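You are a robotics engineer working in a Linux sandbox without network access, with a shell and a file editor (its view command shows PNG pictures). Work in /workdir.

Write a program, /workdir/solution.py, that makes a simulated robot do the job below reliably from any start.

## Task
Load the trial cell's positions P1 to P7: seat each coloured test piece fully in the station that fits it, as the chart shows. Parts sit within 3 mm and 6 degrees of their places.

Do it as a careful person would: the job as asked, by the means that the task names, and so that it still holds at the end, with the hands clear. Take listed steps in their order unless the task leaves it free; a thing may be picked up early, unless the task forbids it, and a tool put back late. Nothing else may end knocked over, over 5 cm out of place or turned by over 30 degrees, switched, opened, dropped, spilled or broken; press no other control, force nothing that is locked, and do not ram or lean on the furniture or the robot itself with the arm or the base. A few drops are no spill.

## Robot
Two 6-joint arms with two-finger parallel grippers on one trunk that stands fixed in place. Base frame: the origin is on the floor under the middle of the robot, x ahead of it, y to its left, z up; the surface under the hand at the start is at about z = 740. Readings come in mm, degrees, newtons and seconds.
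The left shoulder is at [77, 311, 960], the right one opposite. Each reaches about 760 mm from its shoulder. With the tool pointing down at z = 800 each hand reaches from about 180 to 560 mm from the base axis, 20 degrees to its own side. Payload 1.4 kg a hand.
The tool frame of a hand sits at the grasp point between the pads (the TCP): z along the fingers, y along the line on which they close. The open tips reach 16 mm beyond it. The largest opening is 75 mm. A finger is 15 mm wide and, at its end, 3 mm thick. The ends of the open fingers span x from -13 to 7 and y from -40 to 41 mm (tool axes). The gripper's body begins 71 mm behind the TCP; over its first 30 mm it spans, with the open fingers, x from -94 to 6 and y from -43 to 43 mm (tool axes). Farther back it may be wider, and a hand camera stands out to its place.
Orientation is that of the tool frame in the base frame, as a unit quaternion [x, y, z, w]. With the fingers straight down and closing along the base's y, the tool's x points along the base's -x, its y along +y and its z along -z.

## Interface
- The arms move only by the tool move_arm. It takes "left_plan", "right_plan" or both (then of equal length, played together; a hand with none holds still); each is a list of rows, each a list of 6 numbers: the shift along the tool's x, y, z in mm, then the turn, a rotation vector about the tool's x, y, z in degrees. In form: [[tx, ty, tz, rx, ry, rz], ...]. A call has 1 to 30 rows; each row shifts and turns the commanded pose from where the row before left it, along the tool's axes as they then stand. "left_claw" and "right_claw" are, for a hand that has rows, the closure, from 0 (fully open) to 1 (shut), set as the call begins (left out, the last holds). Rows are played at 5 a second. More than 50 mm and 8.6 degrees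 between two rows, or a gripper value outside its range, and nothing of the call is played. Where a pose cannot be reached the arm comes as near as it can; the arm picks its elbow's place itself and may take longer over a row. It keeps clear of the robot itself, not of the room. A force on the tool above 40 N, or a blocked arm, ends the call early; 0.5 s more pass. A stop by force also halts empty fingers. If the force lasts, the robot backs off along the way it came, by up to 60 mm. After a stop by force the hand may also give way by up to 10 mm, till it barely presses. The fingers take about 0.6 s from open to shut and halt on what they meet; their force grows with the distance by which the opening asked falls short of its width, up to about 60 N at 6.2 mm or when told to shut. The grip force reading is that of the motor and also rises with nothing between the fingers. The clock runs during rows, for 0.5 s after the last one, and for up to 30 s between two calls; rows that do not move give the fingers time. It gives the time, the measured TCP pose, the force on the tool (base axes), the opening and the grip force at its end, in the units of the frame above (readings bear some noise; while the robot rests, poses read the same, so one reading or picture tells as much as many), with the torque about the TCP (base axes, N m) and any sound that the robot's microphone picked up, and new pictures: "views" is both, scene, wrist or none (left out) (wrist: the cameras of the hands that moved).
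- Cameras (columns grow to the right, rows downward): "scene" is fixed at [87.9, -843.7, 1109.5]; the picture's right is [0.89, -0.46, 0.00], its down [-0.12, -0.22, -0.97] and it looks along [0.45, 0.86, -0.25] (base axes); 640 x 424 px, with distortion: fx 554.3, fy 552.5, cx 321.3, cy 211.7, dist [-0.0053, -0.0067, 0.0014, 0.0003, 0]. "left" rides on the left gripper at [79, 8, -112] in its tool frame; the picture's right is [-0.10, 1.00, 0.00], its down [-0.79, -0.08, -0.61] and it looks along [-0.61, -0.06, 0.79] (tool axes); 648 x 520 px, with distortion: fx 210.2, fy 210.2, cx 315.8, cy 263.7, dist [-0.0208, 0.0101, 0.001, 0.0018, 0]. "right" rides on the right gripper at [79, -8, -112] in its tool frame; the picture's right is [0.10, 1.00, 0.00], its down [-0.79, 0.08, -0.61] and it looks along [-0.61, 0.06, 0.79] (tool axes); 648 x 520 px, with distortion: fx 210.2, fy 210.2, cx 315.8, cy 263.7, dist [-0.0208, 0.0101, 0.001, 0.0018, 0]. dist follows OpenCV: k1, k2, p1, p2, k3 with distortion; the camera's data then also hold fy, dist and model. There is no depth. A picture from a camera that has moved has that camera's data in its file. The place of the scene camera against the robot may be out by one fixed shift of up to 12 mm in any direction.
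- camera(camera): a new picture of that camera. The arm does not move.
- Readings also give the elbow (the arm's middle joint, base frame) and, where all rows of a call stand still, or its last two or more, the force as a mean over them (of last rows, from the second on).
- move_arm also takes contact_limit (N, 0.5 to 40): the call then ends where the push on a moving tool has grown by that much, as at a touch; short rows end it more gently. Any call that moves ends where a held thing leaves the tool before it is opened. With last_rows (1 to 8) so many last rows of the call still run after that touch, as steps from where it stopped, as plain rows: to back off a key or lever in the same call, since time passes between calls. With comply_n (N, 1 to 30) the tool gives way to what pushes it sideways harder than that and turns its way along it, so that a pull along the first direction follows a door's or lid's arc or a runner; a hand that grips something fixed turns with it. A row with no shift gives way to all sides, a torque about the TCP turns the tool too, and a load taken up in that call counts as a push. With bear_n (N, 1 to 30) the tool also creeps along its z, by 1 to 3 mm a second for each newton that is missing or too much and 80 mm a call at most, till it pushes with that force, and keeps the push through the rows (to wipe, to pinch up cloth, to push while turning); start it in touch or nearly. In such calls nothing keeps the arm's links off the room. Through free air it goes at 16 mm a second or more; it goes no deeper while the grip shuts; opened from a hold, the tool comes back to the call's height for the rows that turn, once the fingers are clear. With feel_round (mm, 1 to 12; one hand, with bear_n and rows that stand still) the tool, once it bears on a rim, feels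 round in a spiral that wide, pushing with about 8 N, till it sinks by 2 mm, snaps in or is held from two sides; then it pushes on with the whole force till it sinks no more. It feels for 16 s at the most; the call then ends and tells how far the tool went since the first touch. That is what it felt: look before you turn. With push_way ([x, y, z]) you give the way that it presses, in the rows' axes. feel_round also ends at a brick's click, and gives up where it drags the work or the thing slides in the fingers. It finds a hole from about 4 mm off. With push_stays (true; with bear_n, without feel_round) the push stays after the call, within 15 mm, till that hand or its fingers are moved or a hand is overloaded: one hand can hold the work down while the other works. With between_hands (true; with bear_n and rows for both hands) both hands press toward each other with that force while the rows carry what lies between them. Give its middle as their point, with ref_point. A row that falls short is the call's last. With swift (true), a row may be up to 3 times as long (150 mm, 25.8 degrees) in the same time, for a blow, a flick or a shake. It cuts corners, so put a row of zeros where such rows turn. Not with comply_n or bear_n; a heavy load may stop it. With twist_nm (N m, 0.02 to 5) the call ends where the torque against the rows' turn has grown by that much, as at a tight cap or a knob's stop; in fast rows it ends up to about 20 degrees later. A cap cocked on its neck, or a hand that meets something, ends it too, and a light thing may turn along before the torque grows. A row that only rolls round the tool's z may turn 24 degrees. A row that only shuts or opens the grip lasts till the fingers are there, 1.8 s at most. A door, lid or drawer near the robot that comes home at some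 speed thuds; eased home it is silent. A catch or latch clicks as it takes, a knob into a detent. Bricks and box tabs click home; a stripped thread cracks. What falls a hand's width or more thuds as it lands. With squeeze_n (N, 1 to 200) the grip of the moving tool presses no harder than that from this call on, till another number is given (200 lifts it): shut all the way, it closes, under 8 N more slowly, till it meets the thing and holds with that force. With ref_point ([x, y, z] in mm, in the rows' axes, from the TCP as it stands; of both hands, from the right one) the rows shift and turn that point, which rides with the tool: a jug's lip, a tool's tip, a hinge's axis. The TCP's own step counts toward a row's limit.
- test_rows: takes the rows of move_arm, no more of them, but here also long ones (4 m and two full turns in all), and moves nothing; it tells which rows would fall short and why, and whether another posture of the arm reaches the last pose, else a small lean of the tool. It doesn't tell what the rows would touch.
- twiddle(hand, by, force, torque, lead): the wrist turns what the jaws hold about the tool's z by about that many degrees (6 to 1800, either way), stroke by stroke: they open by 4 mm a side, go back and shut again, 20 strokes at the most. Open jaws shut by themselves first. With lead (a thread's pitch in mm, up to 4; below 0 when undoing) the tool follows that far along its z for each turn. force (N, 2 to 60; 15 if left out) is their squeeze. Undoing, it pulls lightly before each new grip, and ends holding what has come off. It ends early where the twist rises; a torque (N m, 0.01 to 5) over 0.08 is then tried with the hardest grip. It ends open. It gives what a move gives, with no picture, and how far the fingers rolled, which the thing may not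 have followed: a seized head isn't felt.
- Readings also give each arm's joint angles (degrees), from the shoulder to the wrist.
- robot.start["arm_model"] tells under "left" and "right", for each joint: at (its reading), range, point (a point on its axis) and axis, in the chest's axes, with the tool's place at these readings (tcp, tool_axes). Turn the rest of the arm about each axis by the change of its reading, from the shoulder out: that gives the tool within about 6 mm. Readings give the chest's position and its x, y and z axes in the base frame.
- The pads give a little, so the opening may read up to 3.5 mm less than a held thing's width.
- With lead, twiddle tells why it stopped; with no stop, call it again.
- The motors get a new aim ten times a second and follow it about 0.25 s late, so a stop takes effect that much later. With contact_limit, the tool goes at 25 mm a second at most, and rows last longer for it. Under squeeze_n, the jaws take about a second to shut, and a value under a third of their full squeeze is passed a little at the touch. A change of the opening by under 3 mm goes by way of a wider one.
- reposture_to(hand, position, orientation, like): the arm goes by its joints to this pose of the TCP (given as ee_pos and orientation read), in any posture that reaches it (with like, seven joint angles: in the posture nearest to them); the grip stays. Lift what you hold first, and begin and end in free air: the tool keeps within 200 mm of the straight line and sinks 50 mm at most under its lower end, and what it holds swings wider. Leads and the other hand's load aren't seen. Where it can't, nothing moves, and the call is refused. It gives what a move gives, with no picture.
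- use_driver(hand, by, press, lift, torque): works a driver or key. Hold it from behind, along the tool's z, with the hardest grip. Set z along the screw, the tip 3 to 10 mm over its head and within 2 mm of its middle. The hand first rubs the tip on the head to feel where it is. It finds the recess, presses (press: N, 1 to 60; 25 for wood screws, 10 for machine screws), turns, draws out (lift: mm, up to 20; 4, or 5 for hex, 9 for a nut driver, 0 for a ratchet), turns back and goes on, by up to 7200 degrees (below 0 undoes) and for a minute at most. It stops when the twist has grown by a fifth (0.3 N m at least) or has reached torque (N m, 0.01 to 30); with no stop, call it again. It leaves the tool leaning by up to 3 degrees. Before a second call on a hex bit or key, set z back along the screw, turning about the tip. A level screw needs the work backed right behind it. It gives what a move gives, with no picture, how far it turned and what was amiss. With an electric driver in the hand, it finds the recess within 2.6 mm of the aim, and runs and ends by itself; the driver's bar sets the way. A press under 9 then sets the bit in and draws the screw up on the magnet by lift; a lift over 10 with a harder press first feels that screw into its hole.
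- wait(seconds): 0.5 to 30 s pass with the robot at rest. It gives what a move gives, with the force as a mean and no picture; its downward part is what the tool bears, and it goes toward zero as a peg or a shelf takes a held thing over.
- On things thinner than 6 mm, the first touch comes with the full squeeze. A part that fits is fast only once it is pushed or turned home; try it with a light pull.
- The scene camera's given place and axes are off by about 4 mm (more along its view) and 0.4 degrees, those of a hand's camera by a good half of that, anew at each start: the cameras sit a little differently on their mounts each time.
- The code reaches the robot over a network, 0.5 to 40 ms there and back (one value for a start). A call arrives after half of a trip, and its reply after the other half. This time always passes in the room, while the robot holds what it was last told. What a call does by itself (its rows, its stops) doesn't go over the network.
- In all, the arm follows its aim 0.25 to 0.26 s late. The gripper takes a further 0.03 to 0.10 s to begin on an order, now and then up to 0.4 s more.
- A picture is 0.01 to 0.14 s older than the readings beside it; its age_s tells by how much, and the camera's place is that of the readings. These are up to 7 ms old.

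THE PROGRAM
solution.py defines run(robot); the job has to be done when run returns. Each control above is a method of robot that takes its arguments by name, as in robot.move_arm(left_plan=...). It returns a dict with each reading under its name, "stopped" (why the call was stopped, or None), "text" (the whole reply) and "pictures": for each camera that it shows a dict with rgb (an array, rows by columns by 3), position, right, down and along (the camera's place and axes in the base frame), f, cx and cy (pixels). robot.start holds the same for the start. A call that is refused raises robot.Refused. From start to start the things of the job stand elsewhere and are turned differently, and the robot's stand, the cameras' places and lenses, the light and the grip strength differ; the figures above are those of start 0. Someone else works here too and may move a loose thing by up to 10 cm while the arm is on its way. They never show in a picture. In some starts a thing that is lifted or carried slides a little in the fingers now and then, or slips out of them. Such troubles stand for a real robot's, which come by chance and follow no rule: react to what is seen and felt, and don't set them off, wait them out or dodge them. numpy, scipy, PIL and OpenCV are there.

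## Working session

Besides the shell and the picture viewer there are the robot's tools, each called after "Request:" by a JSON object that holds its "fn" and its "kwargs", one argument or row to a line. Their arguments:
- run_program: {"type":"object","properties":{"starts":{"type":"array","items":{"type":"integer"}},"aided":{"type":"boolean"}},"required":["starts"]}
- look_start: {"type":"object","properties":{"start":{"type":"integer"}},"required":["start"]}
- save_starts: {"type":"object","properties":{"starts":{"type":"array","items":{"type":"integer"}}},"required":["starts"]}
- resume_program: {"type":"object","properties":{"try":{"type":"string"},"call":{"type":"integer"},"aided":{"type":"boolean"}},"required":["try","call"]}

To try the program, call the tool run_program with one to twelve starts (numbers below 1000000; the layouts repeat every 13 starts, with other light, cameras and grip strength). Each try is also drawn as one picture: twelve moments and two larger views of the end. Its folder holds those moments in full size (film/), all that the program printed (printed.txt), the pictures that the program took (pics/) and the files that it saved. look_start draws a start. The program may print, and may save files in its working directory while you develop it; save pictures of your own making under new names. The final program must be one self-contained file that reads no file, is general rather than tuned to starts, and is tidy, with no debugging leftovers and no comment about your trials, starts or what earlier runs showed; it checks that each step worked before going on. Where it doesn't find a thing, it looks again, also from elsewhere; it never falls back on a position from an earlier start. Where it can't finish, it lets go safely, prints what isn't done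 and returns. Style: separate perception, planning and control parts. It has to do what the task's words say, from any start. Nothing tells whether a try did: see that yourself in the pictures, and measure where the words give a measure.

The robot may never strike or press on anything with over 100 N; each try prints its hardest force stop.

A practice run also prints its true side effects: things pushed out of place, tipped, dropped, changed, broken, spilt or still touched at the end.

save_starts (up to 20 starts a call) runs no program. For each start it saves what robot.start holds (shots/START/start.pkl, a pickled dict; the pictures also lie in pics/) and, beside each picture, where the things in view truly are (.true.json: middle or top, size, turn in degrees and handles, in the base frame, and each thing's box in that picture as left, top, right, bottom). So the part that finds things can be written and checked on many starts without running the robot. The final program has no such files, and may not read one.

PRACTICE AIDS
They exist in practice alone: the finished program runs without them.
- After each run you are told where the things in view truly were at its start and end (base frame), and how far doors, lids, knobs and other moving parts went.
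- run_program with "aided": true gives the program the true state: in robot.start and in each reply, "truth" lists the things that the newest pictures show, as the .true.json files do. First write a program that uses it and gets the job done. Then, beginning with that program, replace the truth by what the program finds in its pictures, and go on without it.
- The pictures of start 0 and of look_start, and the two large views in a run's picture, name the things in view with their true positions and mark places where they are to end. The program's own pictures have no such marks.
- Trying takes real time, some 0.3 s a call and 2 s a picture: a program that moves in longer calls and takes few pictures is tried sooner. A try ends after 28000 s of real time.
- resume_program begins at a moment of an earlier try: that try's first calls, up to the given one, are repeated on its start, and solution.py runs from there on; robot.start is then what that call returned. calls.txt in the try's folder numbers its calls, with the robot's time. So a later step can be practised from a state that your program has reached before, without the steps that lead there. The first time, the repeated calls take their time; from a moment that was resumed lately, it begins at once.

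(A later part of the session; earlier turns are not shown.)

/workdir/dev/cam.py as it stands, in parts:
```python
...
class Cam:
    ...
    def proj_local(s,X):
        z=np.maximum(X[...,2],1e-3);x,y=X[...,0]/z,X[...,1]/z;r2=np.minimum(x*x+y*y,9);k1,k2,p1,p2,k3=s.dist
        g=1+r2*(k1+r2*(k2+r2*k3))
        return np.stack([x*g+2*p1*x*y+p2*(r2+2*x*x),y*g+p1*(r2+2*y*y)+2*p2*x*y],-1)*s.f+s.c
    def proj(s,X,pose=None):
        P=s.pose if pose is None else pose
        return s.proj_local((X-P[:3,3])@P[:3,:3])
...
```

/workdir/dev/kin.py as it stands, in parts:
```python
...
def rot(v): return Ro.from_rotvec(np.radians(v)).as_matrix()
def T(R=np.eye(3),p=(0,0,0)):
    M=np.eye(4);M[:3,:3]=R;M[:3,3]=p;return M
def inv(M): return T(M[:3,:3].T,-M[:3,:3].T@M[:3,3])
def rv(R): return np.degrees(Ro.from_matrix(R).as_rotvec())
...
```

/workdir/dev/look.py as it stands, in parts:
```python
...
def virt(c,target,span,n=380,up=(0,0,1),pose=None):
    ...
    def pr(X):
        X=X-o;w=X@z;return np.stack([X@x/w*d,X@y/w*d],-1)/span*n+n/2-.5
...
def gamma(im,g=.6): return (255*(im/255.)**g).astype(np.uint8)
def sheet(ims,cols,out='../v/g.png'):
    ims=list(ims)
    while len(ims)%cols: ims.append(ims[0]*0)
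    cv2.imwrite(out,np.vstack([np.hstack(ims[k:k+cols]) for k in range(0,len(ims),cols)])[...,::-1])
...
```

View /workdir/v/g.png

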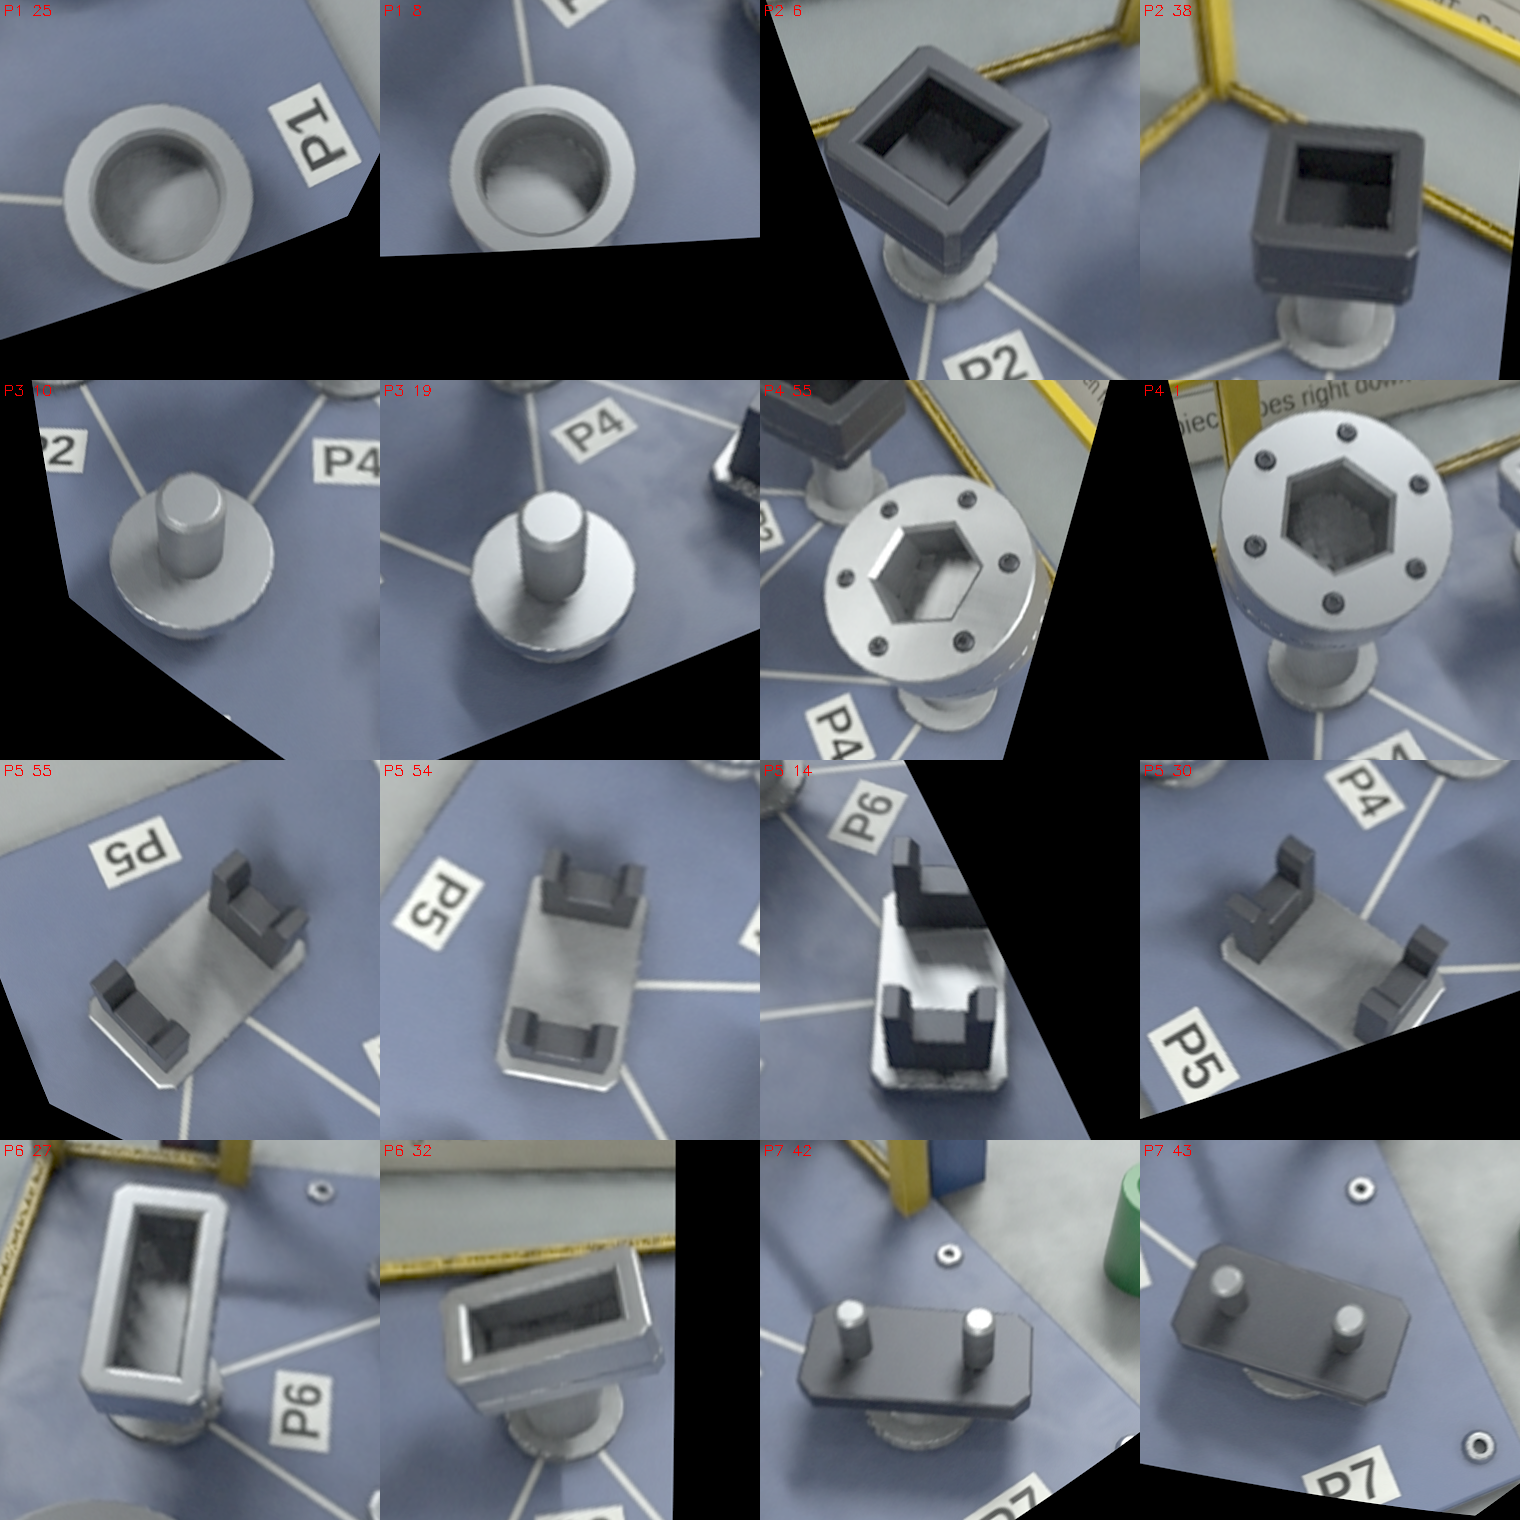

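```bash
cd /workdir/dev; cat > trk.py <<'E'
from cam import *
from scipy.ndimage import map_coordinates
def unit(v): return v/np.maximum(np.linalg.norm(v,axis=-1,keepdims=True),1e-9)
def ngon(r,n=32,phase=0):
    a=np.radians(phase)+2*np.pi*np.arange(n)/n
    return r*np.c_[np.cos(a),np.sin(a)]
def box2(a,b,c=0):
    a,b=a/2,b/2
    if not c: return np.array([[a,-b],[a,b],[-a,b],[-a,-b]],float)
    return np.array([[a,c-b],[a,b-c],[a-c,b],[c-a,b],[-a,b-c],[-a,c-b],[c-a,-b],[a-c,-b]],float)
def at(poly,z): return np.c_[poly,np.full(len(poly),float(z))]
def app(M,X): return X@M[:3,:3].T+M[:3,3]
class Model:
    """segments: A,B, n1,n2, kind (0 crease,1 silhouette only,2 bright inside,3 bright line), owner, tag"""
    def __init__(s): s.seg=[];s.solids=[];s.tag=0
    def add(s,A,B,n1,n2,kind,owner):
        n=len(A);b=lambda v:np.broadcast_to(v,(n,3))
        s.seg.append(np.c_[A,B,b(n1),b(n2),np.broadcast_to(kind,n),np.full(n,owner),np.full(n,s.tag)])
    def prism(s,poly,z0,z1,M=np.eye(4),top=None,rims=(0,0),sides=True):
        lo,hi=app(M,at(poly,z0)),app(M,at(poly if top is None else top,z1));up=M[:3,2]
        n=unit(np.cross(np.roll(lo,-1,0)-lo,hi-lo));k=len(s.solids)
        N=np.vstack([n,up,-up]);s.solids.append((N,np.r_[(n*lo).sum(1),up@hi[0],-up@lo[0]],np.vstack([lo,hi])))
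        if rims[0] is not None: s.add(lo,np.roll(lo,-1,0),n,-up,rims[0],k)
        if rims[1] is not None: s.add(hi,np.roll(hi,-1,0),n,up,rims[1],k)
        if sides:
            m=np.roll(n,1,0);s.add(lo,hi,n,m,((n*m).sum(1)>.6)*1 if sides==True else 0,k)
        return k
    def outline(s,poly,z,M=np.eye(4),kind=0,owner=-1):
        A=app(M,at(poly,z));s.add(A,np.roll(A,-1,0),M[:3,2],M[:3,2],kind,owner)
    def finish(s,step=4,counts=None):
        S=np.vstack(s.seg);L=np.linalg.norm(S[:,3:6]-S[:,:3],axis=1)
        s.counts=n=np.maximum(1,np.round(L/step)).astype(int) if counts is None else counts
        i=np.repeat(np.arange(len(S)),n);u=(np.arange(len(i))-np.repeat(np.cumsum(n)-n,n)+.5)/n[i]
        S=S[i];s.P=S[:,:3]+u[:,None]*(S[:,3:6]-S[:,:3]);s.D=unit(S[:,3:6]-S[:,:3]);s.n1=S[:,6:9];s.n2=S[:,9:12]
        s.kind,s.owner,s.tags=S[:,12:].astype(int).T
        return s
    def hides(s,eye,P,owner=None):
        hid=np.zeros(len(P),bool);d=eye-P;L=np.linalg.norm(d,axis=1);d=d/L[:,None]
        for k,(N,o,V) in enumerate(s.solids):
            c=V.mean(0);r=np.linalg.norm(V-c,axis=1).max();w=c-P;t=np.clip((w*d).sum(1),0,L)
            j=np.flatnonzero((((w-t[:,None]*d)**2).sum(1)<r*r)&~hid&(True if owner is None else owner!=k))
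            if not len(j): continue
            a=d[j]@N.T;b=(o-P[j]@N.T)/np.where(np.abs(a)<1e-9,1e-9,a)
            t0=np.where(a<=-1e-9,b,0).max(1).clip(0);t1=np.minimum(np.where(a>-1e-9,b,1e9).min(1),L[j])
            hid[j]=(t1>t0)&(t1>1)
        return hid
    def visible(s,eye):
        v=unit(eye-s.P);a=(v*s.n1).sum(1);b=(v*s.n2).sum(1)
        j=np.flatnonzero(np.where(s.kind==1,a*b<0,np.maximum(a,b)>.08))
        return j[~s.hides(eye,s.P[j],s.owner[j])]
def prep(c):
    if not hasattr(c,'img'): c.img=cv2.GaussianBlur(c.rgb.astype(np.float32),(0,0),.5)
    return c.img
def search(c,uv,nrm,kind,reach,floor=4):
    """best edge offset along nrm; nrm points to inside for kind 2"""
    img=prep(c);s=np.arange(-reach-1.5,reach+1.51,.5);tan=nrm[:,::-1]*[1,-1]
    prof=0
    for k in (-1,0,1):
        g=((uv+k*tan)[:,None]+s[None,:,None]*nrm[:,None]).astype(np.float32)
        prof=prof+cv2.remap(img,g[...,0],g[...,1],cv2.INTER_LINEAR,borderMode=cv2.BORDER_REPLICATE)/3
    d=(prof[:,2:]-prof[:,:-2])[:,1:-1];lum=prof.mean(2)
    mag=np.sqrt((d*d).mean(2))
    mag=np.where((kind==2)[:,None],d.mean(2).clip(0),mag)
    lp=np.pad(lum,((0,0),(2,2)),mode='edge')
    mag=np.where((kind==3)[:,None],(lum[:,2:-2]-np.maximum(lp[:,:-8],lp[:,8:])).clip(0),mag)
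    x=s[3:-3];m=mag[:,1:-1]
    peak=(m>=mag[:,:-2])&(m>mag[:,2:])&(m>floor)
    score=peak*np.sqrt(m)*np.exp(-.5*(x/(.6*reach))**2)
    k=score.argmax(1);i=np.arange(len(k));a,b,e=mag[i,k],mag[i,k+1],mag[i,k+2]
    off=x[k]+.25*(a-e)/np.minimum(a-2*b+e,-1e-6)
    return off,np.where(score[i,k]>0,b,0)
def match(c,m,pose,reach,mask=None):
    j=m.visible(pose[:3,3]);X=app(inv(pose),m.P[j]);uv=c.proj_local(X);H,W=c.rgb.shape[:2]
    ok=(X[:,2]>20)&(uv>4).all(1)&(uv<[W-5,H-5]).all(1)&(np.hypot(X[:,0],X[:,1])<2.2*X[:,2]);j=j[ok];uv=uv[ok]
    if mask is not None:
        ok=~mask[uv[:,1].astype(int),uv[:,0].astype(int)];j=j[ok];uv=uv[ok]
    if not len(j): return j,uv,uv,np.zeros(0),np.zeros(0)
    t=unit(c.proj(m.P[j]+m.D[j]*.5,pose)-uv);n=t[:,::-1]*[1,-1]
    off,st=search(c,uv,n,m.kind[j],reach)
    return j,uv,n,off,st
def delta(x): return T(rot(x[3:6]),x[:3])
def jac(c,P,n,pose):
    X=app(inv(pose),P);z=X[:,2:];g=np.c_[n*c.f/z,-((n*c.f*X[:,:2]).sum(1,keepdims=True))/z**2]
    return np.c_[-g,-np.radians(1)*np.cross(X,g)]
def track(c,m,pose,reaches=(14,10,6,4,3,2,2),mask=None):
    for reach in reaches:
        j,uv,n,off,st=match(c,m,pose,reach,mask);k=st>0
        J=jac(c,m.P[j[k]],n[k],pose);r=off[k];w0=np.minimum(st[k],25)/25*np.where(m.kind[j[k]]>=2,3,1);x=np.zeros(6)
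        for it in range(8):
            w=w0/(1+((r-J@x)/(reach*(.5 if it<3 else .2)))**2)
            x=np.linalg.solve((J.T*w)@J+np.diag([.01]*3+[.1]*3),(J.T*w)@r)
        pose=pose@delta(x)
    return pose,np.mean(k&(np.abs(off)<1))
def gmask(c):
    H,W=c.rgb.shape[:2];m=np.zeros((H,W),np.uint8)
    cv2.fillPoly(m,[np.array([(258,222),(280,222),(284,335),(360,335),(362,220),(385,220),(470,290),(512,345),(460,420),(430,520),(240,520),(190,420),(145,345),(185,290)])],1)
    return m>0
def draw(c,m,pose,im,pr,mask=None):
    j=m.visible(pose[:3,3])
    for p in pr(m.P[j]):
        if np.abs(p).max()<5000: cv2.circle(im,tuple((p*8).astype(int)),5,(255,0,0),-1,cv2.LINE_AA,3)
    return im
E
cat > ba1.py <<'E'
from trk import *
from look import *
np.set_printoptions(precision=2,suppress=True,linewidth=150)
P0=dict(W=450,xf=-61,pitch=110,lw=29,lh=18.5,l1=-50,l2=54,row=100)
def build(p,counts=None):
    m=Model()
    for k in range(7):
        y=(3-k)*p['pitch']/2
        m.outline(box2(p['lh'],p['lw'])+[p['l2'] if k%2 else p['l1'],y],0,kind=2)
        if k<6:
            a=np.array([[p['row']*(k%2),y,0]]);b=np.array([[p['row']*(1-k%2),y-p['pitch']/2,0]])
            m.add(a+(b-a)*.25,a+(b-a)*.75,[0,0,1],[0,0,1],3,-1)
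    A=np.array([[90,p['W']/2,0],[p['xf'],p['W']/2,0],[p['xf'],-p['W']/2,0],[90,-p['W']/2,0]])
    m.add(A[:-1],A[1:],[0,0,1],[0,0,1],0,-1)
    for k,(r,h) in enumerate([(26,25),(28,75),(22,25),(31,90),(25,30),(24,70),(28,35)]):
        m.prism(ngon(r,12),h-30 if k%2 else 0,h,T(p=[100*(k%2),(3-k)*55,0]),rims=(None,None),sides=False)
    return m.finish(3,counts)
if __name__=='__main__':
    st,log=pickle.load(open('../runs/004_start10/log.pkl','rb'))
    cams=[Cam(r['pictures'][h]) for h,B,r in log if h in r['pictures']]
    F=T(rot([0,0,-1.5]),[505,-1,752])
    P0['xf']=-66
    m=build(P0);poses=[];ims=[]
    for i,c in enumerate(cams):
        best=None;p0=inv(F)@c.read;rng=np.random.default_rng(0)
        for t in range(25):
            p,q=track(c,m,p0@delta(rng.normal(size=6)*[5,5,5,2,2,2]*(t>0)),mask=gmask(c))
            if best is None or q>best[1]: best=p,q
        p,q=best;poses.append(p);E=F@p@inv(c.read)
        print(i,round(q,2),(F@p-c.read)[:3,3],rv(E[:3,:3]))
    pickle.dump(poses,open('poses.pkl','wb'))
E
time python3 ba1.py
```

```text
0 0.78 [-7.3  -1.06 -4.73] [-0.02 -0.14  0.05]
1 0.8 [-7.88  0.35 -6.22] [ 0.16  0.69 -0.11]
2 0.68 [ 10.56   0.7  -18.89] [-2.06  1.92 -0.49]
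3 0.94 [ 0.47 -2.93 -4.99] [-0.66 -0.02 -0.7 ]
4 0.71 [-3.66 -0.04 -4.24] [-0.04  1.06 -0.08]
5 0.84 [-7.27 -0.32 -5.74] [-0.04  0.75 -0.22]
6 0.86 [-6.32 -2.66 -2.48] [ 0.24  0.54 -0.27]
7 0.83 [-4.26 -0.86 -1.21] [0.39 0.6  0.1 ]
8 0.73 [-2.12 -4.84 -0.68] [ 0.23  0.68 -0.26]
9 0.81 [ 0.46 -2.29  0.41] [ 0.1   0.82 -0.11]
10 0.69 [-6.   -3.03  0.49] [0.68 0.66 0.08]
11 0.73 [-4.52 -3.55 -0.23] [ 0.42  0.58 -0.31]
12 0.63 [-3.23 -3.64 -3.2 ] [ 0.45  0.28 -0.32]
13 0.67 [-0.48 -2.75 -3.35] [ 0.33  0.4  -0.22]
14 0.72 [ 2.33 -3.17 -2.7 ] [ 0.35  0.4  -0.08]
15 0.77 [-0.46  2.85 -4.21] [ 0.41 -0.1   0.11]
16 0.58 [ 4.84 -1.45 -1.29] [-0.08  1.85 -0.3 ]
17 0.72 [ 9.04 -1.33 -0.5 ] [0.18 1.4  0.12]
18 0.68 [ 1.73 -2.22 -0.33] [0.21 0.59 0.31]
19 0.79 [-0.52 -1.72 -0.1 ] [-0.19  0.89 -0.13]
20 0.82 [-5.84 -3.41 -8.49] [-0.82 -1.58 -0.59]
21 0.68 [ 0.45 -2.24 -3.67] [-0.38  0.83 -0.58]
22 0.89 [-2.23 -3.26 -1.79] [-0.42 -0.75 -0.43]
23 0.75 [ 4.63 -3.64 -0.74] [0.46 0.53 0.31]
24 0.71 [14.48 11.25  4.11] [-2.78  2.55  0.13]
25 0.86 [-4.35  0.97 -5.41] [-0.34  0.75  0.18]
26 0.84 [-5.46  3.23 -5.96] [0.   1.08 0.01]
27 0.64 [-5.12  2.41 -7.  ] [ 0.41  1.45 -0.22]
28 0.87 [ 20.92   2.77 -13.8 ] [-1.28 -0.32 -0.75]
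29 0.81 [-9.95 -2.82  5.81] [ 0.19 -1.55  1.23]
30 0.71 [-9.34 -2.31  6.69] [-0.35 -2.13  0.95]
31 0.73 [-6.57 -2.13  8.56] [-0.26 -1.68  1.02]
32 0.64 [-8.92  1.02  7.93] [-0.79 -0.68  1.02]
33 0.78 [-11.31   2.4    6.35] [ 0.26 -0.36  1.07]
34 0.8 [-11.24   3.89   5.42] [ 0.6  -1.04  1.11]
35 0.86 [-11.58  -1.78   7.74] [ 0.09 -1.7   1.  ]
36 0.61 [-7.66 -2.73 -9.06] [1.31 0.17 0.42]
37 0.81 [-11.04  -0.21   6.68] [ 0.15 -1.44  0.91]
38 0.69 [-8.38 -4.    4.27] [ 0.83 -2.    1.03]
39 0.73 [-8.46 -1.24  3.87] [ 0.64 -2.19  1.14]
40 0.84 [-13.5   -4.35   3.4 ] [-0.27 -2.05  1.32]
41 0.83 [-17.72  -2.32   2.24] [-0.82 -2.69  0.87]
42 0.89 [-16.02  -2.99   2.91] [-0.65 -2.35  0.67]
43 0.81 [-15.39  -3.06   6.73] [-1.07 -1.4   0.62]
44 0.74 [-20.71  -2.64   5.06] [-1.54 -2.94  0.3 ]
45 0.78 [-19.58  -2.14   5.1 ] [-1.11 -2.72  0.49]
46 0.73 [-4.51  1.31  6.37] [-1.36  0.96  0.14]
47 0.75 [-16.73   0.37   3.5 ] [-0.56 -2.25  0.76]
48 0.77 [-10.34   0.41   4.58] [-0.41 -0.61  0.69]
49 0.73 [-17.4    6.17   4.46] [-0.61 -1.25  1.07]
50 0.73 [-20.34  -1.38   7.29] [-0.24 -2.15  0.97]
51 0.71 [-19.39  -2.58   3.03] [-0.08 -3.21  0.63]
52 0.8 [-16.76  -4.07   4.08] [ 0.35 -2.82  0.53]
53 0.79 [-23.25  -4.74   8.4 ] [ 0.42 -2.88  1.11]
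54 0.83 [-6.61 -0.3   8.12] [ 0.52 -1.61  0.74]
55 0.84 [-7.95 -0.76  9.71] [ 0.01 -2.14  0.97]
56 0.8 [-10.7    3.12   8.9 ] [-0.58 -0.66  1.1 ]
57 0.91 [ -5.79   1.53 -12.11] [ 1.15 -2.08  1.8 ]
real	0m45.974s
user	0m42.604s
sys	0m0.546s
```

```bash
cd /workdir/dev; cat > ba.py <<'E'
from trk import *
from look import *
np.set_printoptions(precision=2,suppress=True,linewidth=150)
def adjust(cams,poses,build,p,free,reaches,fixposes=False,masks=None):
    p=dict(p)
    for reach in reaches:
        m=build(p);dP=[]
        for k in free:
            q=dict(p);q[k]+=.01;dP.append((build(q,m.counts).P-m.P)/.01)
        dP=np.array(dP);nf=len(free);blocks=[];qs=[]
        for i,(c,pose) in enumerate(zip(cams,poses)):
            j,uv,n,off,st=match(c,m,pose,reach,gmask(c) if masks is None else masks[i]);k=st>0
            qs.append(np.mean(k&(np.abs(off)<.7)) if len(k) else 0)
            J=jac(c,m.P[j[k]],n[k],pose);G=np.einsum('ni,fni->nf',-J[:,:3]@pose[:3,:3].T,dP[:,j[k]])
            blocks.append((J,G,off[k],np.minimum(st[k],25)/25*np.where(m.kind[j[k]]>=2,3,1)))
        xs=np.zeros((len(cams),6));y=np.zeros(nf)
        for it in range(6):
            S=np.eye(nf)*.05;b=np.zeros(nf);keep=[]
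            for (J,G,r,w0),x in zip(blocks,xs):
                w=w0/(1+((r-J@x-G@y)/(reach*(.5 if it<2 else .2)))**2)
                A=np.linalg.inv((J.T*w)@J+np.diag([.01]*3+[.1]*3)+fixposes*1e9*np.eye(6));B=(J.T*w)@G;e=(J.T*w)@r
                S+=(G.T*w)@G-B.T@A@B;b+=(G.T*w)@r-B.T@A@e;keep.append((A,B,e))
            y=np.linalg.solve(S,b);xs=np.array([A@(e-B@y) for A,B,e in keep])
        poses=[a@delta(x) for a,x in zip(poses,xs)]
        for k,v in zip(free,y): p[k]+=v
    print({k:round(float(p[k]),2) for k in free});print('q',np.array(qs))
    return p,poses
def load():
    st,log=pickle.load(open('../runs/004_start10/log.pkl','rb'))
    return [Cam(r['pictures'][h]) for h,B,r in log if h in r['pictures']],log
if __name__=='__main__':
    import ba1
    cams,log=load();poses=pickle.load(open('poses.pkl','rb'))
    p=dict(ba1.P0,xf=-66)
    p,poses=adjust(cams,poses,ba1.build,p,['W','xf','lw','lh','l1','l2','row'],(8,6,5,4,3,3,2,2))
    pickle.dump(poses,open('poses1.pkl','wb'))
    # search for the station tops
    G=[]
    for c in cams:
        g=prep(c);a=np.sqrt((cv2.Sobel(g,-1,1,0)**2+cv2.Sobel(g,-1,0,1)**2).mean(2));a[gmask(c)]=0;G.append(np.minimum(a,150))
    def score(P):
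        s=[]
        for c,pose,g in zip(cams,poses,G):
            uv=c.proj(P,pose).astype(np.float32);s.append(cv2.remap(g,uv[...,0],uv[...,1],cv2.INTER_LINEAR))
        return np.mean(s,0)
    ims=[]
    for k in range(7):
        g=np.arange(-45,45,.5);Y,X=np.meshgrid(-g+(3-k)*55,-g+p['row']*(k%2))
        zs=np.arange(10,110,1.5);S=[score(np.stack([X,Y,X*0+z],-1)) for z in zs];v=np.array([np.mean(cv2.Laplacian(cv2.GaussianBlur(s,(0,0),1.5),-1)**2) for s in S])
        pk=[i for i in np.argsort(-v) if 0<i<len(v)-1 and v[i]>v[i-1] and v[i]>v[i+1]][:2]
        print(k+1,zs[pk],v[pk])
        for i in (pk*2)[:2]:
            im=cv2.cvtColor(cv2.resize((S[i]/S[i].max()*255).astype(np.uint8),None,fx=2,fy=2),cv2.COLOR_GRAY2RGB);cv2.putText(im,f'P{k+1} z{zs[i]}',(3,15),0,.5,(255,0,0));ims.append(im)
    sheet(ims,4)
E
time python3 ba.py
```

```text
{'W': 447.91, 'xf': -70.71, 'lw': 28.29, 'lh': 18.3, 'l1': -52.9, 'l2': 50.12, 'row': 95.78}
q [0.97 0.94 0.85 0.96 0.97 0.83 0.87 0.83 0.92 0.92 0.94 0.92 0.86 0.96 0.96 0.96 0.88 0.96 0.88 0.91 0.95 0.91 0.96 0.81 0.71 0.82 0.8  0.89 0.86
 0.95 0.95 0.97 0.99 0.97 0.9  0.85 0.92 0.94 0.99 0.96 0.93 0.94 0.91 0.94 0.86 0.9  0.89 0.92 0.93 0.94 0.96 0.97 0.96 0.83 0.8  0.96 0.89 0.89]
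1 [25. 37.] [1.66 0.2 ]
2 [74.5 50.5] [1.22 0.71]
3 [23.5 55. ] [2.24 0.65]
4 [82.  89.5] [1.57 1.32]
5 [28. 40.] [1.04 0.99]
6 [58.  41.5] [1.13 0.4 ]
7 [28.  23.5] [0.97 0.62]
real	0m50.913s
user	0m48.794s
sys	0m2.155s
```

View /workdir/v/g.png

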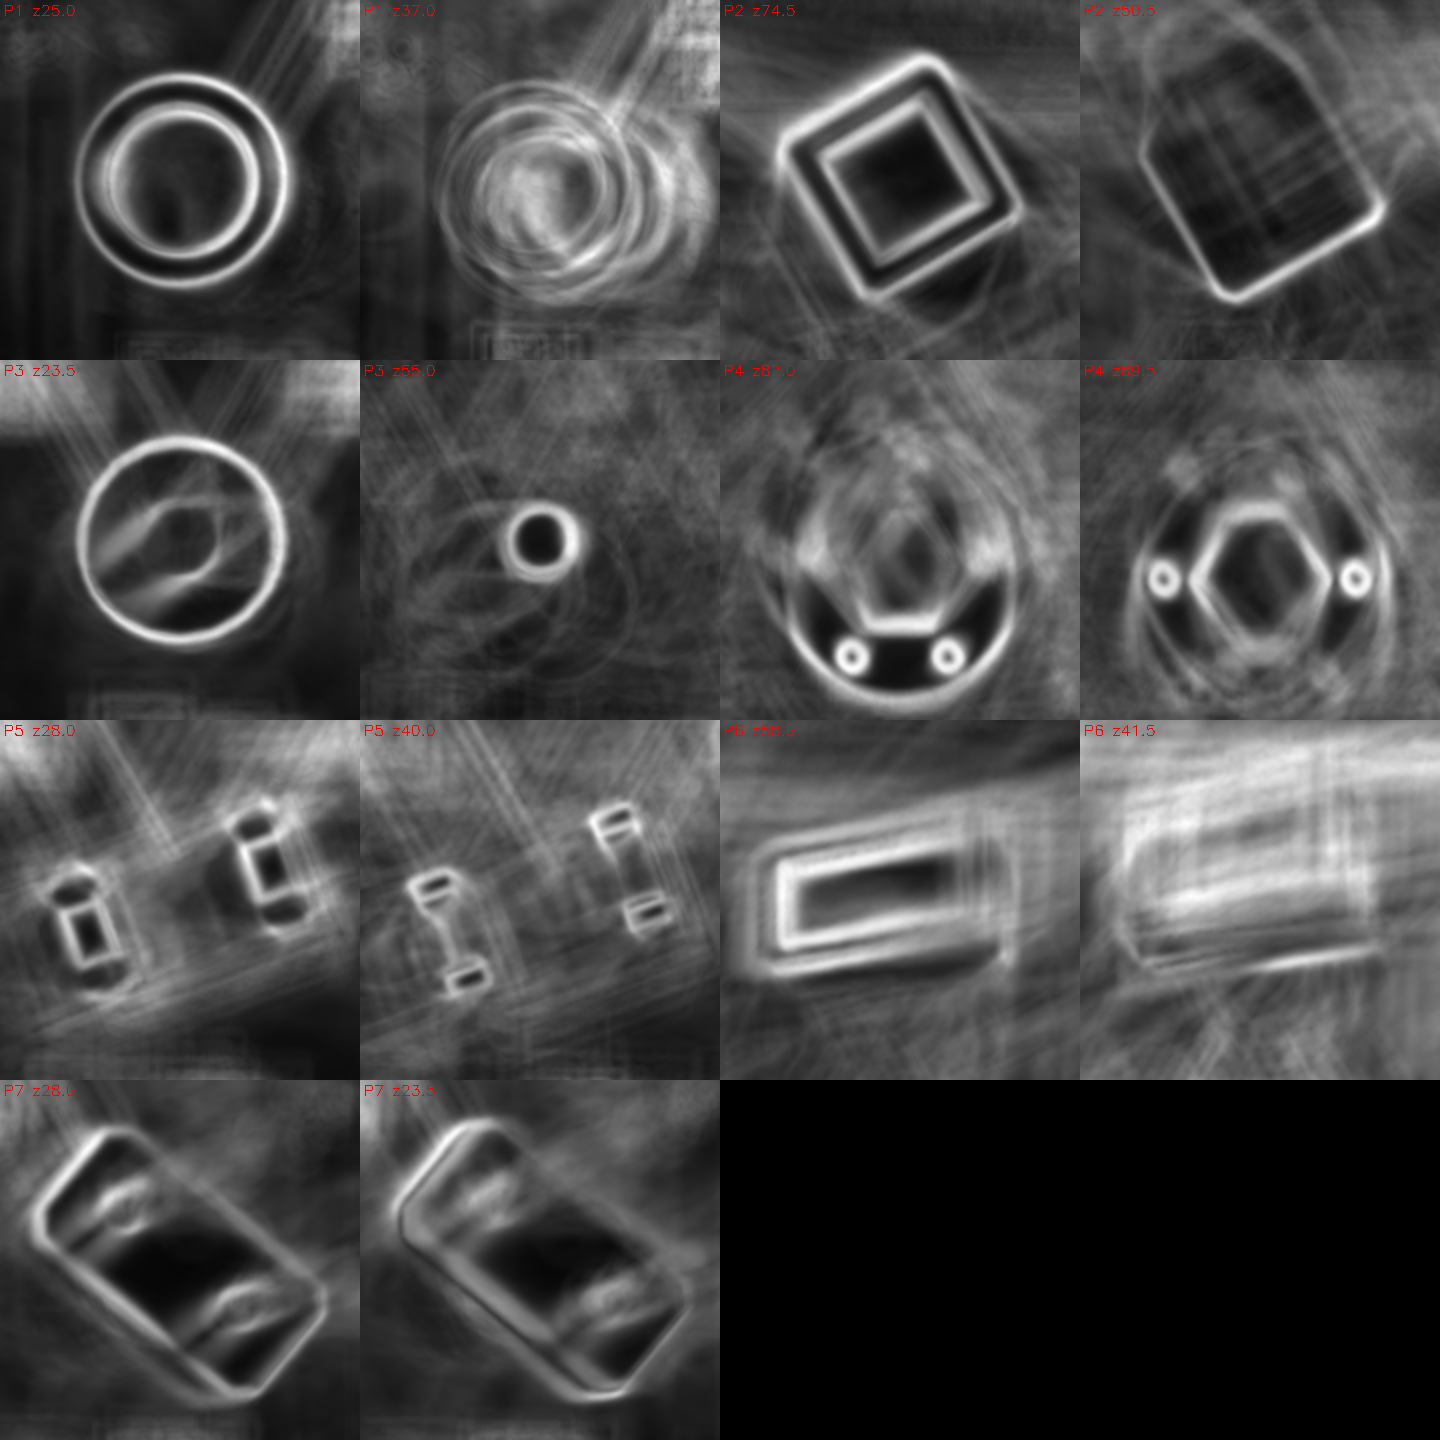

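```bash
cd /workdir/dev; cat > ba2.py <<'E'
from ba import *
import sys
P0=dict(W=448,xf=-70.7,xb=168,pitch=110,lw=28.3,lh=18.3,l1=-52.9,l2=50.1,row=95.8,
 x1=0,y1=165,z1=25,a1=0,b1=0,c1=0, x2=96,y2=110,z2=74.5,a2=0,b2=0,c2=30, x3=0,y3=55,z3=23.5,a3=0,b3=0,c3=0,
 x4=86,y4=0,z4=89.5,a4=0,b4=-20,c4=90, x5=0,y5=-55,z5=28,a5=0,b5=0,c5=-70, x6=92,y6=-110,z6=61,a6=8,b6=-8,c6=-80, x7=0,y7=-165,z7=28,a7=0,b7=0,c7=50,
 ro1=26,ri1=19,h1=25, o2=46.5,i2=32,h2=27, ro3=25,t3=6,rp3=9,hp3=31.5,rt3=7.5, ro4=31,ri4=17,rs4=24,h4=28,
 f5=24,t5=10,g5=16,w5=30,u5=13,d5=21,L5=70,W5=36, L6=62,W6=34,l6=48,w6=20,h6=26, L7=76,W7=36,t7=6,s7=19,rp7=5,hp7=20,rt7=4, rf=20,hf=4,rc=12,
 gx=164,gy=218,gs=85,gh=88,gw=10,gr=7)
def frame(p,k): return T(rot([p[f'a{k}'],p[f'b{k}'],0])@rot([0,0,p[f'c{k}']]),[p[f'x{k}'],p[f'y{k}'],p[f'z{k}']])
def build(p,counts=None):
    m=Model()
    for k in range(7):
        y=(3-k)*p['pitch']/2
        m.outline(box2(p['lh'],p['lw'])+[p['l2'] if k%2 else p['l1'],y],0,kind=2)
        if k<6:
            a=np.array([[p['row']*(k%2),y,0]]);b=np.array([[p['row']*(1-k%2),y-p['pitch']/2,0]])
            m.add(a+(b-a)*.25,a+(b-a)*.75,[0,0,1],[0,0,1],3,-1)
    A=np.array([[75,p['W']/2,0],[p['xf'],p['W']/2,0],[p['xf'],-p['W']/2,0],[75,-p['W']/2,0]])
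    m.add(A[:-1],A[1:],[0,0,1],[0,0,1],0,-1)
    for k in (2,4,6):
        M=T(p=[p['row'],(4-k)*55,0]);m.prism(ngon(p['rf']),0,p['hf'],M,rims=(None,0),sides=False);m.prism(ngon(p['rc']),p['hf'],p[f'z{k}']-26,M,rims=(None,None))
    m.tag=1;M=frame(p,1);k=m.prism(ngon(p['ro1']),-p['h1'],0,M,rims=(None,0));m.outline(ngon(p['ri1']),0,M,owner=k)
    m.tag=2;M=frame(p,2);k=m.prism(box2(p['o2'],p['o2'],3),-p['h2'],0,M,rims=(1,0));m.outline(box2(p['i2'],p['i2']),0,M,owner=k)
    m.tag=3;M=frame(p,3);m.prism(ngon(p['ro3']),-p['t3'],0,M,rims=(1,0));m.prism(ngon(p['rp3'],24),0,p['hp3']-2,M,rims=(None,None));m.outline(ngon(p['rt3'],12),p['hp3'],M)
    m.tag=4;M=frame(p,4);k=m.prism(ngon(p['ro4']),-p['h4'],0,M,rims=(1,0));m.outline(ngon(p['ri4'],6),0,M,owner=k)
    for c in ngon(p['rs4'],6): m.outline(ngon(3,6)[::-1]+c,0.5,M,owner=k)
    m.tag=5;M=frame(p,5);m.prism(box2(p['L5'],p['W5'],3),-p['z5'],-p['d5'],M,rims=(None,0),sides=False)
    for s in(-1,1):
        m.prism(box2(p['t5'],p['g5'])+[s*p['f5'],0],-p['d5'],0,M,rims=(None,0),sides=False)
        for t in(-1,1): m.prism(box2(p['t5'],(p['w5']-p['g5'])/2)+[s*p['f5'],t*(p['w5']+p['g5'])/4],-p['d5'],p['u5'],M,rims=(None,1))
    m.tag=6;M=frame(p,6);k=m.prism(box2(p['L6'],p['W6'],3),-p['h6'],0,M,rims=(1,0));m.outline(box2(p['l6'],p['w6']),0,M,owner=k)
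    m.tag=7;M=frame(p,7);m.prism(box2(p['L7'],p['W7'],5),-p['t7'],0,M,rims=(1,0),sides=False)
    for s in(-1,1): m.prism(ngon(p['rp7'],16)+[s*p['s7'],0],0,p['hp7']-1.5,M,rims=(None,None));m.outline(ngon(p['rt7'],8)+[s*p['s7'],0],p['hp7'],M)
    m.tag=8
    for x,y in [(p['gx'],0),(p['gx'],p['gy']),(p['gx'],-p['gy']),(p['gs'],p['gy']),(p['gs'],-p['gy'])]: m.prism(box2(p['gw'],p['gw'])+[x,y],0,p['gh'],rims=(None,1),sides=True)
    m.prism(box2(p['gr'],2*p['gy'])+[p['gx'],0],p['gh']-p['gr']-1,p['gh']-1,rims=(1,1),sides=False)
    for s in(-1,1): m.prism(box2(p['gx']-p['gs'],p['gr'])+[(p['gx']+p['gs'])/2,s*p['gy']],p['gh']-p['gr']-1,p['gh']-1,rims=(1,1),sides=False)
    return m.finish(3,counts)
L=[(1,25),(1,8),(2,6),(2,38),(3,10),(3,19),(4,55),(4,1),(5,55),(5,14),(6,27),(6,32),(7,42),(7,43),(8,9),(8,33)]
def show(cams,poses,p):
    m=build(p);ims=[]
    for s,i in L:
        im,pr=virt(cams[i],frame(p,s)[:3,3] if s<8 else [120,200*(1 if i==9 else -1),50],100 if s<8 else 170,n=330,pose=poses[i]);ims.append(draw(cams[i],m,poses[i],gamma(im),pr))
    sheet(ims,4)
if __name__=='__main__':
    cams,log=load();poses=pickle.load(open('poses1.pkl','rb'))
    posek=[a+str(k) for k in range(1,8) for a in 'xyzabc' if a+str(k) not in('c1','c3')]
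    p,poses=adjust(cams,poses,build,P0,posek+['gx','gy','gs','gh'],(5,5,4,4,3,3),True)
    p,poses=adjust(cams,poses,build,p,[k for k in p if k not in('pitch','c1','c3','h1','x1','xb')],(3,3,2,2,2))
    pickle.dump((p,poses),open('poses2.pkl','wb'));show(cams,poses,p)
E
time python3 ba2.py
```

```text
{'x1': 0.17, 'y1': 165.18, 'z1': 24.83, 'a1': 0.21, 'b1': 0.57, 'x2': 96.51, 'y2': 109.88, 'z2': 75.11, 'a2': 0.08, 'b2': 0.76, 'c2': 30.54, 'x3': 0.06, 'y3': 55.04, 'z3': 22.94, 'a3': 1.05, 'b3': 0.33, 'x4': 86.43, 'y4': 0.06, 'z4': 89.52, 'a4': 0.42, 'b4': -21.83, 'c4': 90.12, 'x5': -0.13, 'y5': -55.1, 'z5': 27.33, 'a5': -0.49, 'b5': 1.35, 'c5': -69.98, 'x6': 93.23, 'y6': -108.19, 'z6': 61.81, 'a6': -4.86, 'b6': -15.92, 'c6': -82.35, 'x7': 0.34, 'y7': -164.9, 'z7': 27.04, 'a7': 1.36, 'b7': -1.49, 'c7': 51.07, 'gx': 157.09, 'gy': 213.21, 'gs': 82.4, 'gh': 93.09}
q [0.68 0.64 0.72 0.63 0.61 0.63 0.68 0.63 0.71 0.62 0.67 0.68 0.67 0.67 0.7  0.66 0.62 0.66 0.69 0.6  0.6  0.76 0.63 0.69 0.65 0.66 0.62 0.57 0.61
 0.67 0.68 0.7  0.7  0.64 0.65 0.63 0.64 0.69 0.74 0.69 0.62 0.58 0.57 0.5  0.64 0.64 0.49 0.68 0.63 0.64 0.63 0.69 0.65 0.53 0.62 0.67 0.62 0.63]
{'W': 447.91, 'xf': -70.57, 'lw': 28.3, 'lh': 18.3, 'l1': -52.75, 'l2': 50.31, 'row': 96.24, 'y1': 165.09, 'z1': 25.18, 'a1': 0.88, 'b1': -0.27, 'x2': 96.18, 'y2': 110.09, 'z2': 74.95, 'a2': 0.15, 'b2': -0.07, 'c2': 30.07, 'x3': 0.24, 'y3': 55.04, 'z3': 22.89, 'a3': -0.01, 'b3': -0.1, 'x4': 86.57, 'y4': 0.0, 'z4': 89.59, 'a4': 0.24, 'b4': -21.91, 'c4': 90.08, 'x5': 0.22, 'y5': -55.0, 'z5': 27.34, 'a5': 0.02, 'b5': -0.22, 'c5': -69.94, 'x6': 94.38, 'y6': -106.55, 'z6': 60.37, 'a6': -11.19, 'b6': -9.94, 'c6': -85.99, 'x7': 0.21, 'y7': -165.05, 'z7': 27.56, 'a7': 0.19, 'b7': 0.28, 'c7': 50.3, 'ro1': 25.78, 'ri1': 18.8, 'o2': 45.68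, 'i2': 29.28, 'h2': 24.57, 'ro3': 24.8, 't3': 6.91, 'rp3': 9.49, 'hp3': 32.64, 'rt3': 7.92, 'ro4': 30.77, 'ri4': 16.88, 'rs4': 24.02, 'h4': 25.73, 'f5': 23.98, 't5': 9.58, 'g5': 15.15, 'w5': 29.61, 'u5': 13.88, 'd5': 21.1, 'L5': 67.95, 'W5': 38.86, 'L6': 62.67, 'W6': 34.96, 'l6': 50.65, 'w6': 21.67, 'h6': 17.71, 'L7': 71.85, 'W7': 35.66, 't7': 7.29, 's7': 19.0, 'rp7': 4.79, 'hp7': 18.6, 'rt7': 4.08, 'rf': 19.96, 'hf': 4.13, 'rc': 12.87, 'gx': 158.18, 'gy': 213.95, 'gs': 83.13, 'gh': 93.22, 'gw': 11.28, 'gr': 4.68}
q [0.81 0.8  0.81 0.79 0.75 0.78 0.79 0.77 0.81 0.81 0.82 0.82 0.84 0.84 0.85 0.83 0.79 0.85 0.81 0.81 0.81 0.86 0.82 0.85 0.88 0.77 0.78 0.73 0.79
 0.78 0.82 0.88 0.82 0.76 0.74 0.72 0.76 0.82 0.9  0.81 0.8  0.8  0.79 0.74 0.75 0.75 0.76 0.86 0.84 0.8  0.76 0.81 0.79 0.71 0.81 0.85 0.77 0.81]
real	0m27.742s
user	0m31.650s
sys	0m0.634s
```

View /workdir/v/g.png

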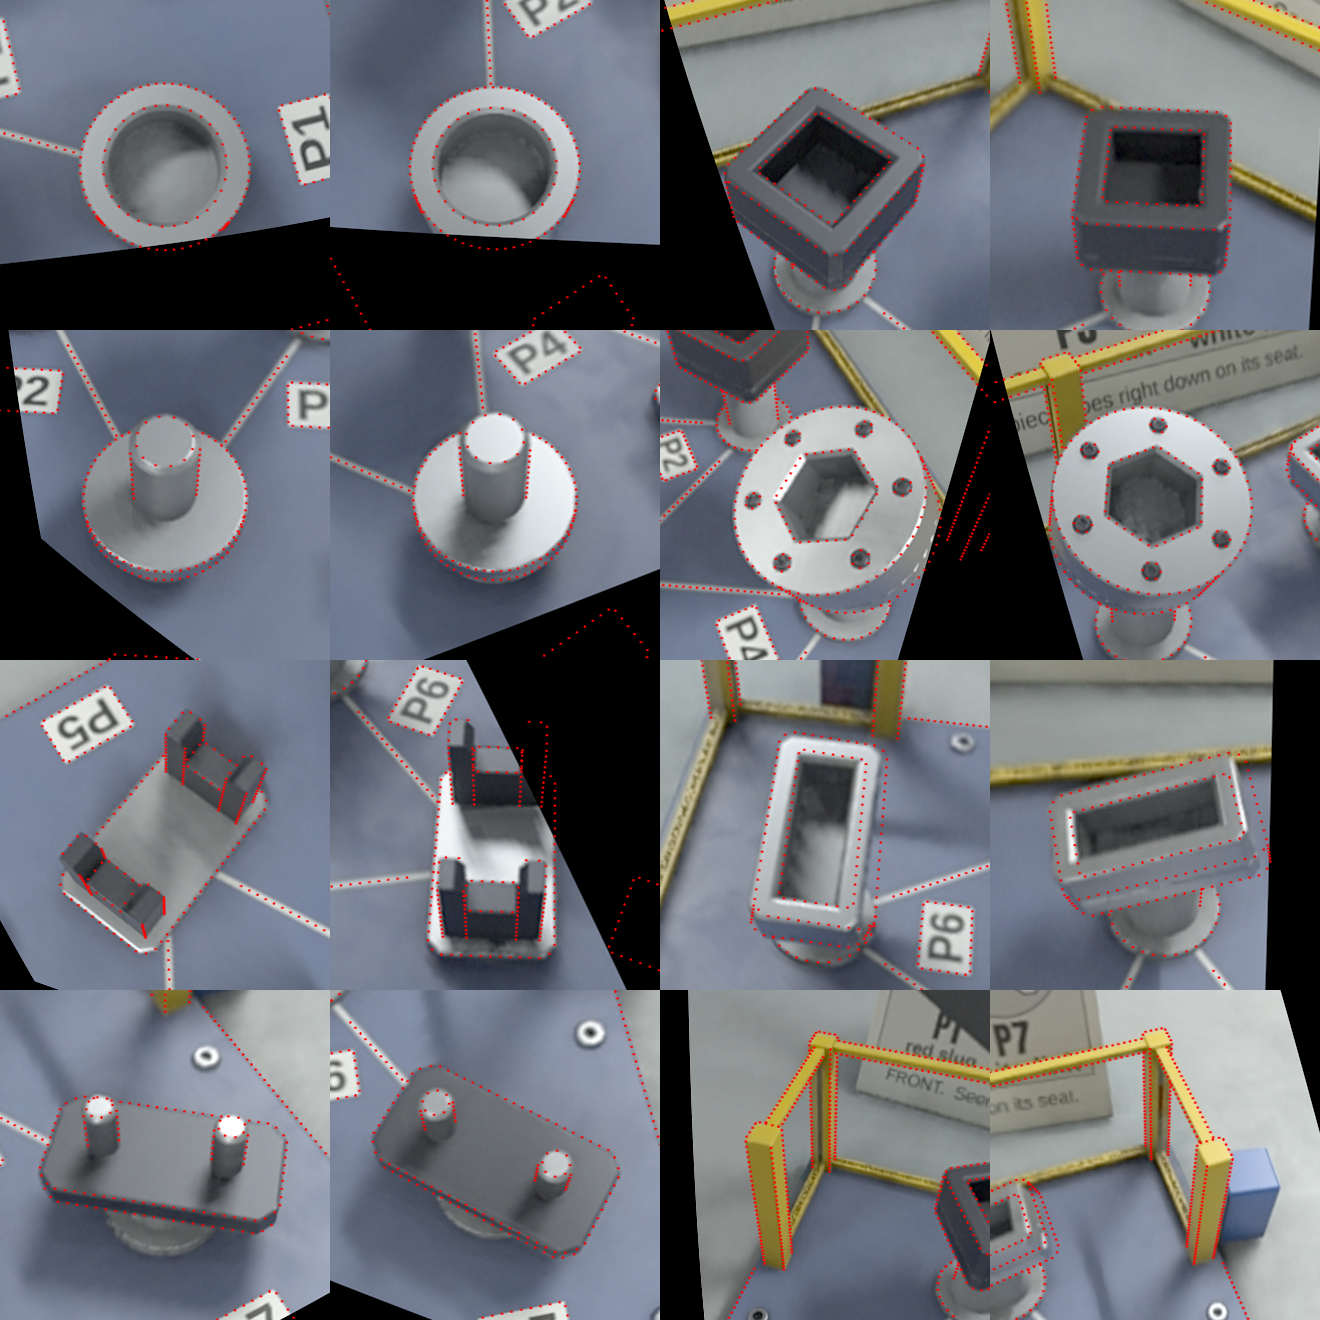

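```bash
cd /workdir/dev; cat > ba3.py <<'E'
from ba2 import *
import ba2
cams,log=load();p,poses=pickle.load(open('poses2.pkl','rb'))
p.update(L6=61.5,W6=33.5,l6=47,w6=19,h6=24,a6=-14,b6=-10,c6=-89,gr=7)
p,poses=adjust(cams,poses,build,p,[a+'6' for a in 'xyzabc'],(5,5,4,4,4,3,3,3),True)
p,poses=adjust(cams,poses,build,p,[k for k in p if k[-1]=='6'or k[0]=='g'],(3,3,2,2,2,2))
pickle.dump((p,poses),open('poses3.pkl','wb'))
ba2.L=[(6,i) for i in (27,32,14,1,44,40,30,22)];show(cams,poses,p)
print(frame(p,6))
E
python3 ba3.py | grep -v '^q\|^ 0'
```

```text
{'x6': 96.71, 'y6': -104.51, 'z6': 61.78, 'a6': -15.7, 'b6': 3.08, 'c6': -89.74}
{'x6': 96.05, 'y6': -103.9, 'z6': 62.27, 'a6': -15.54, 'b6': -0.26, 'c6': -89.45, 'g5': 15.15, 'L6': 59.72, 'W6': 31.5, 'l6': 45.76, 'w6': 18.03, 'h6': 23.08, 'gx': 158.18, 'gy': 213.95, 'gs': 83.13, 'gh': 93.22, 'gw': 11.28, 'gr': 4.68}
[[   0.01    1.     -0.     96.05]
 [  -0.96    0.01    0.27 -103.9 ]
 [   0.27    0.      0.96   62.27]
 [   0.      0.      0.      1.  ]]
```

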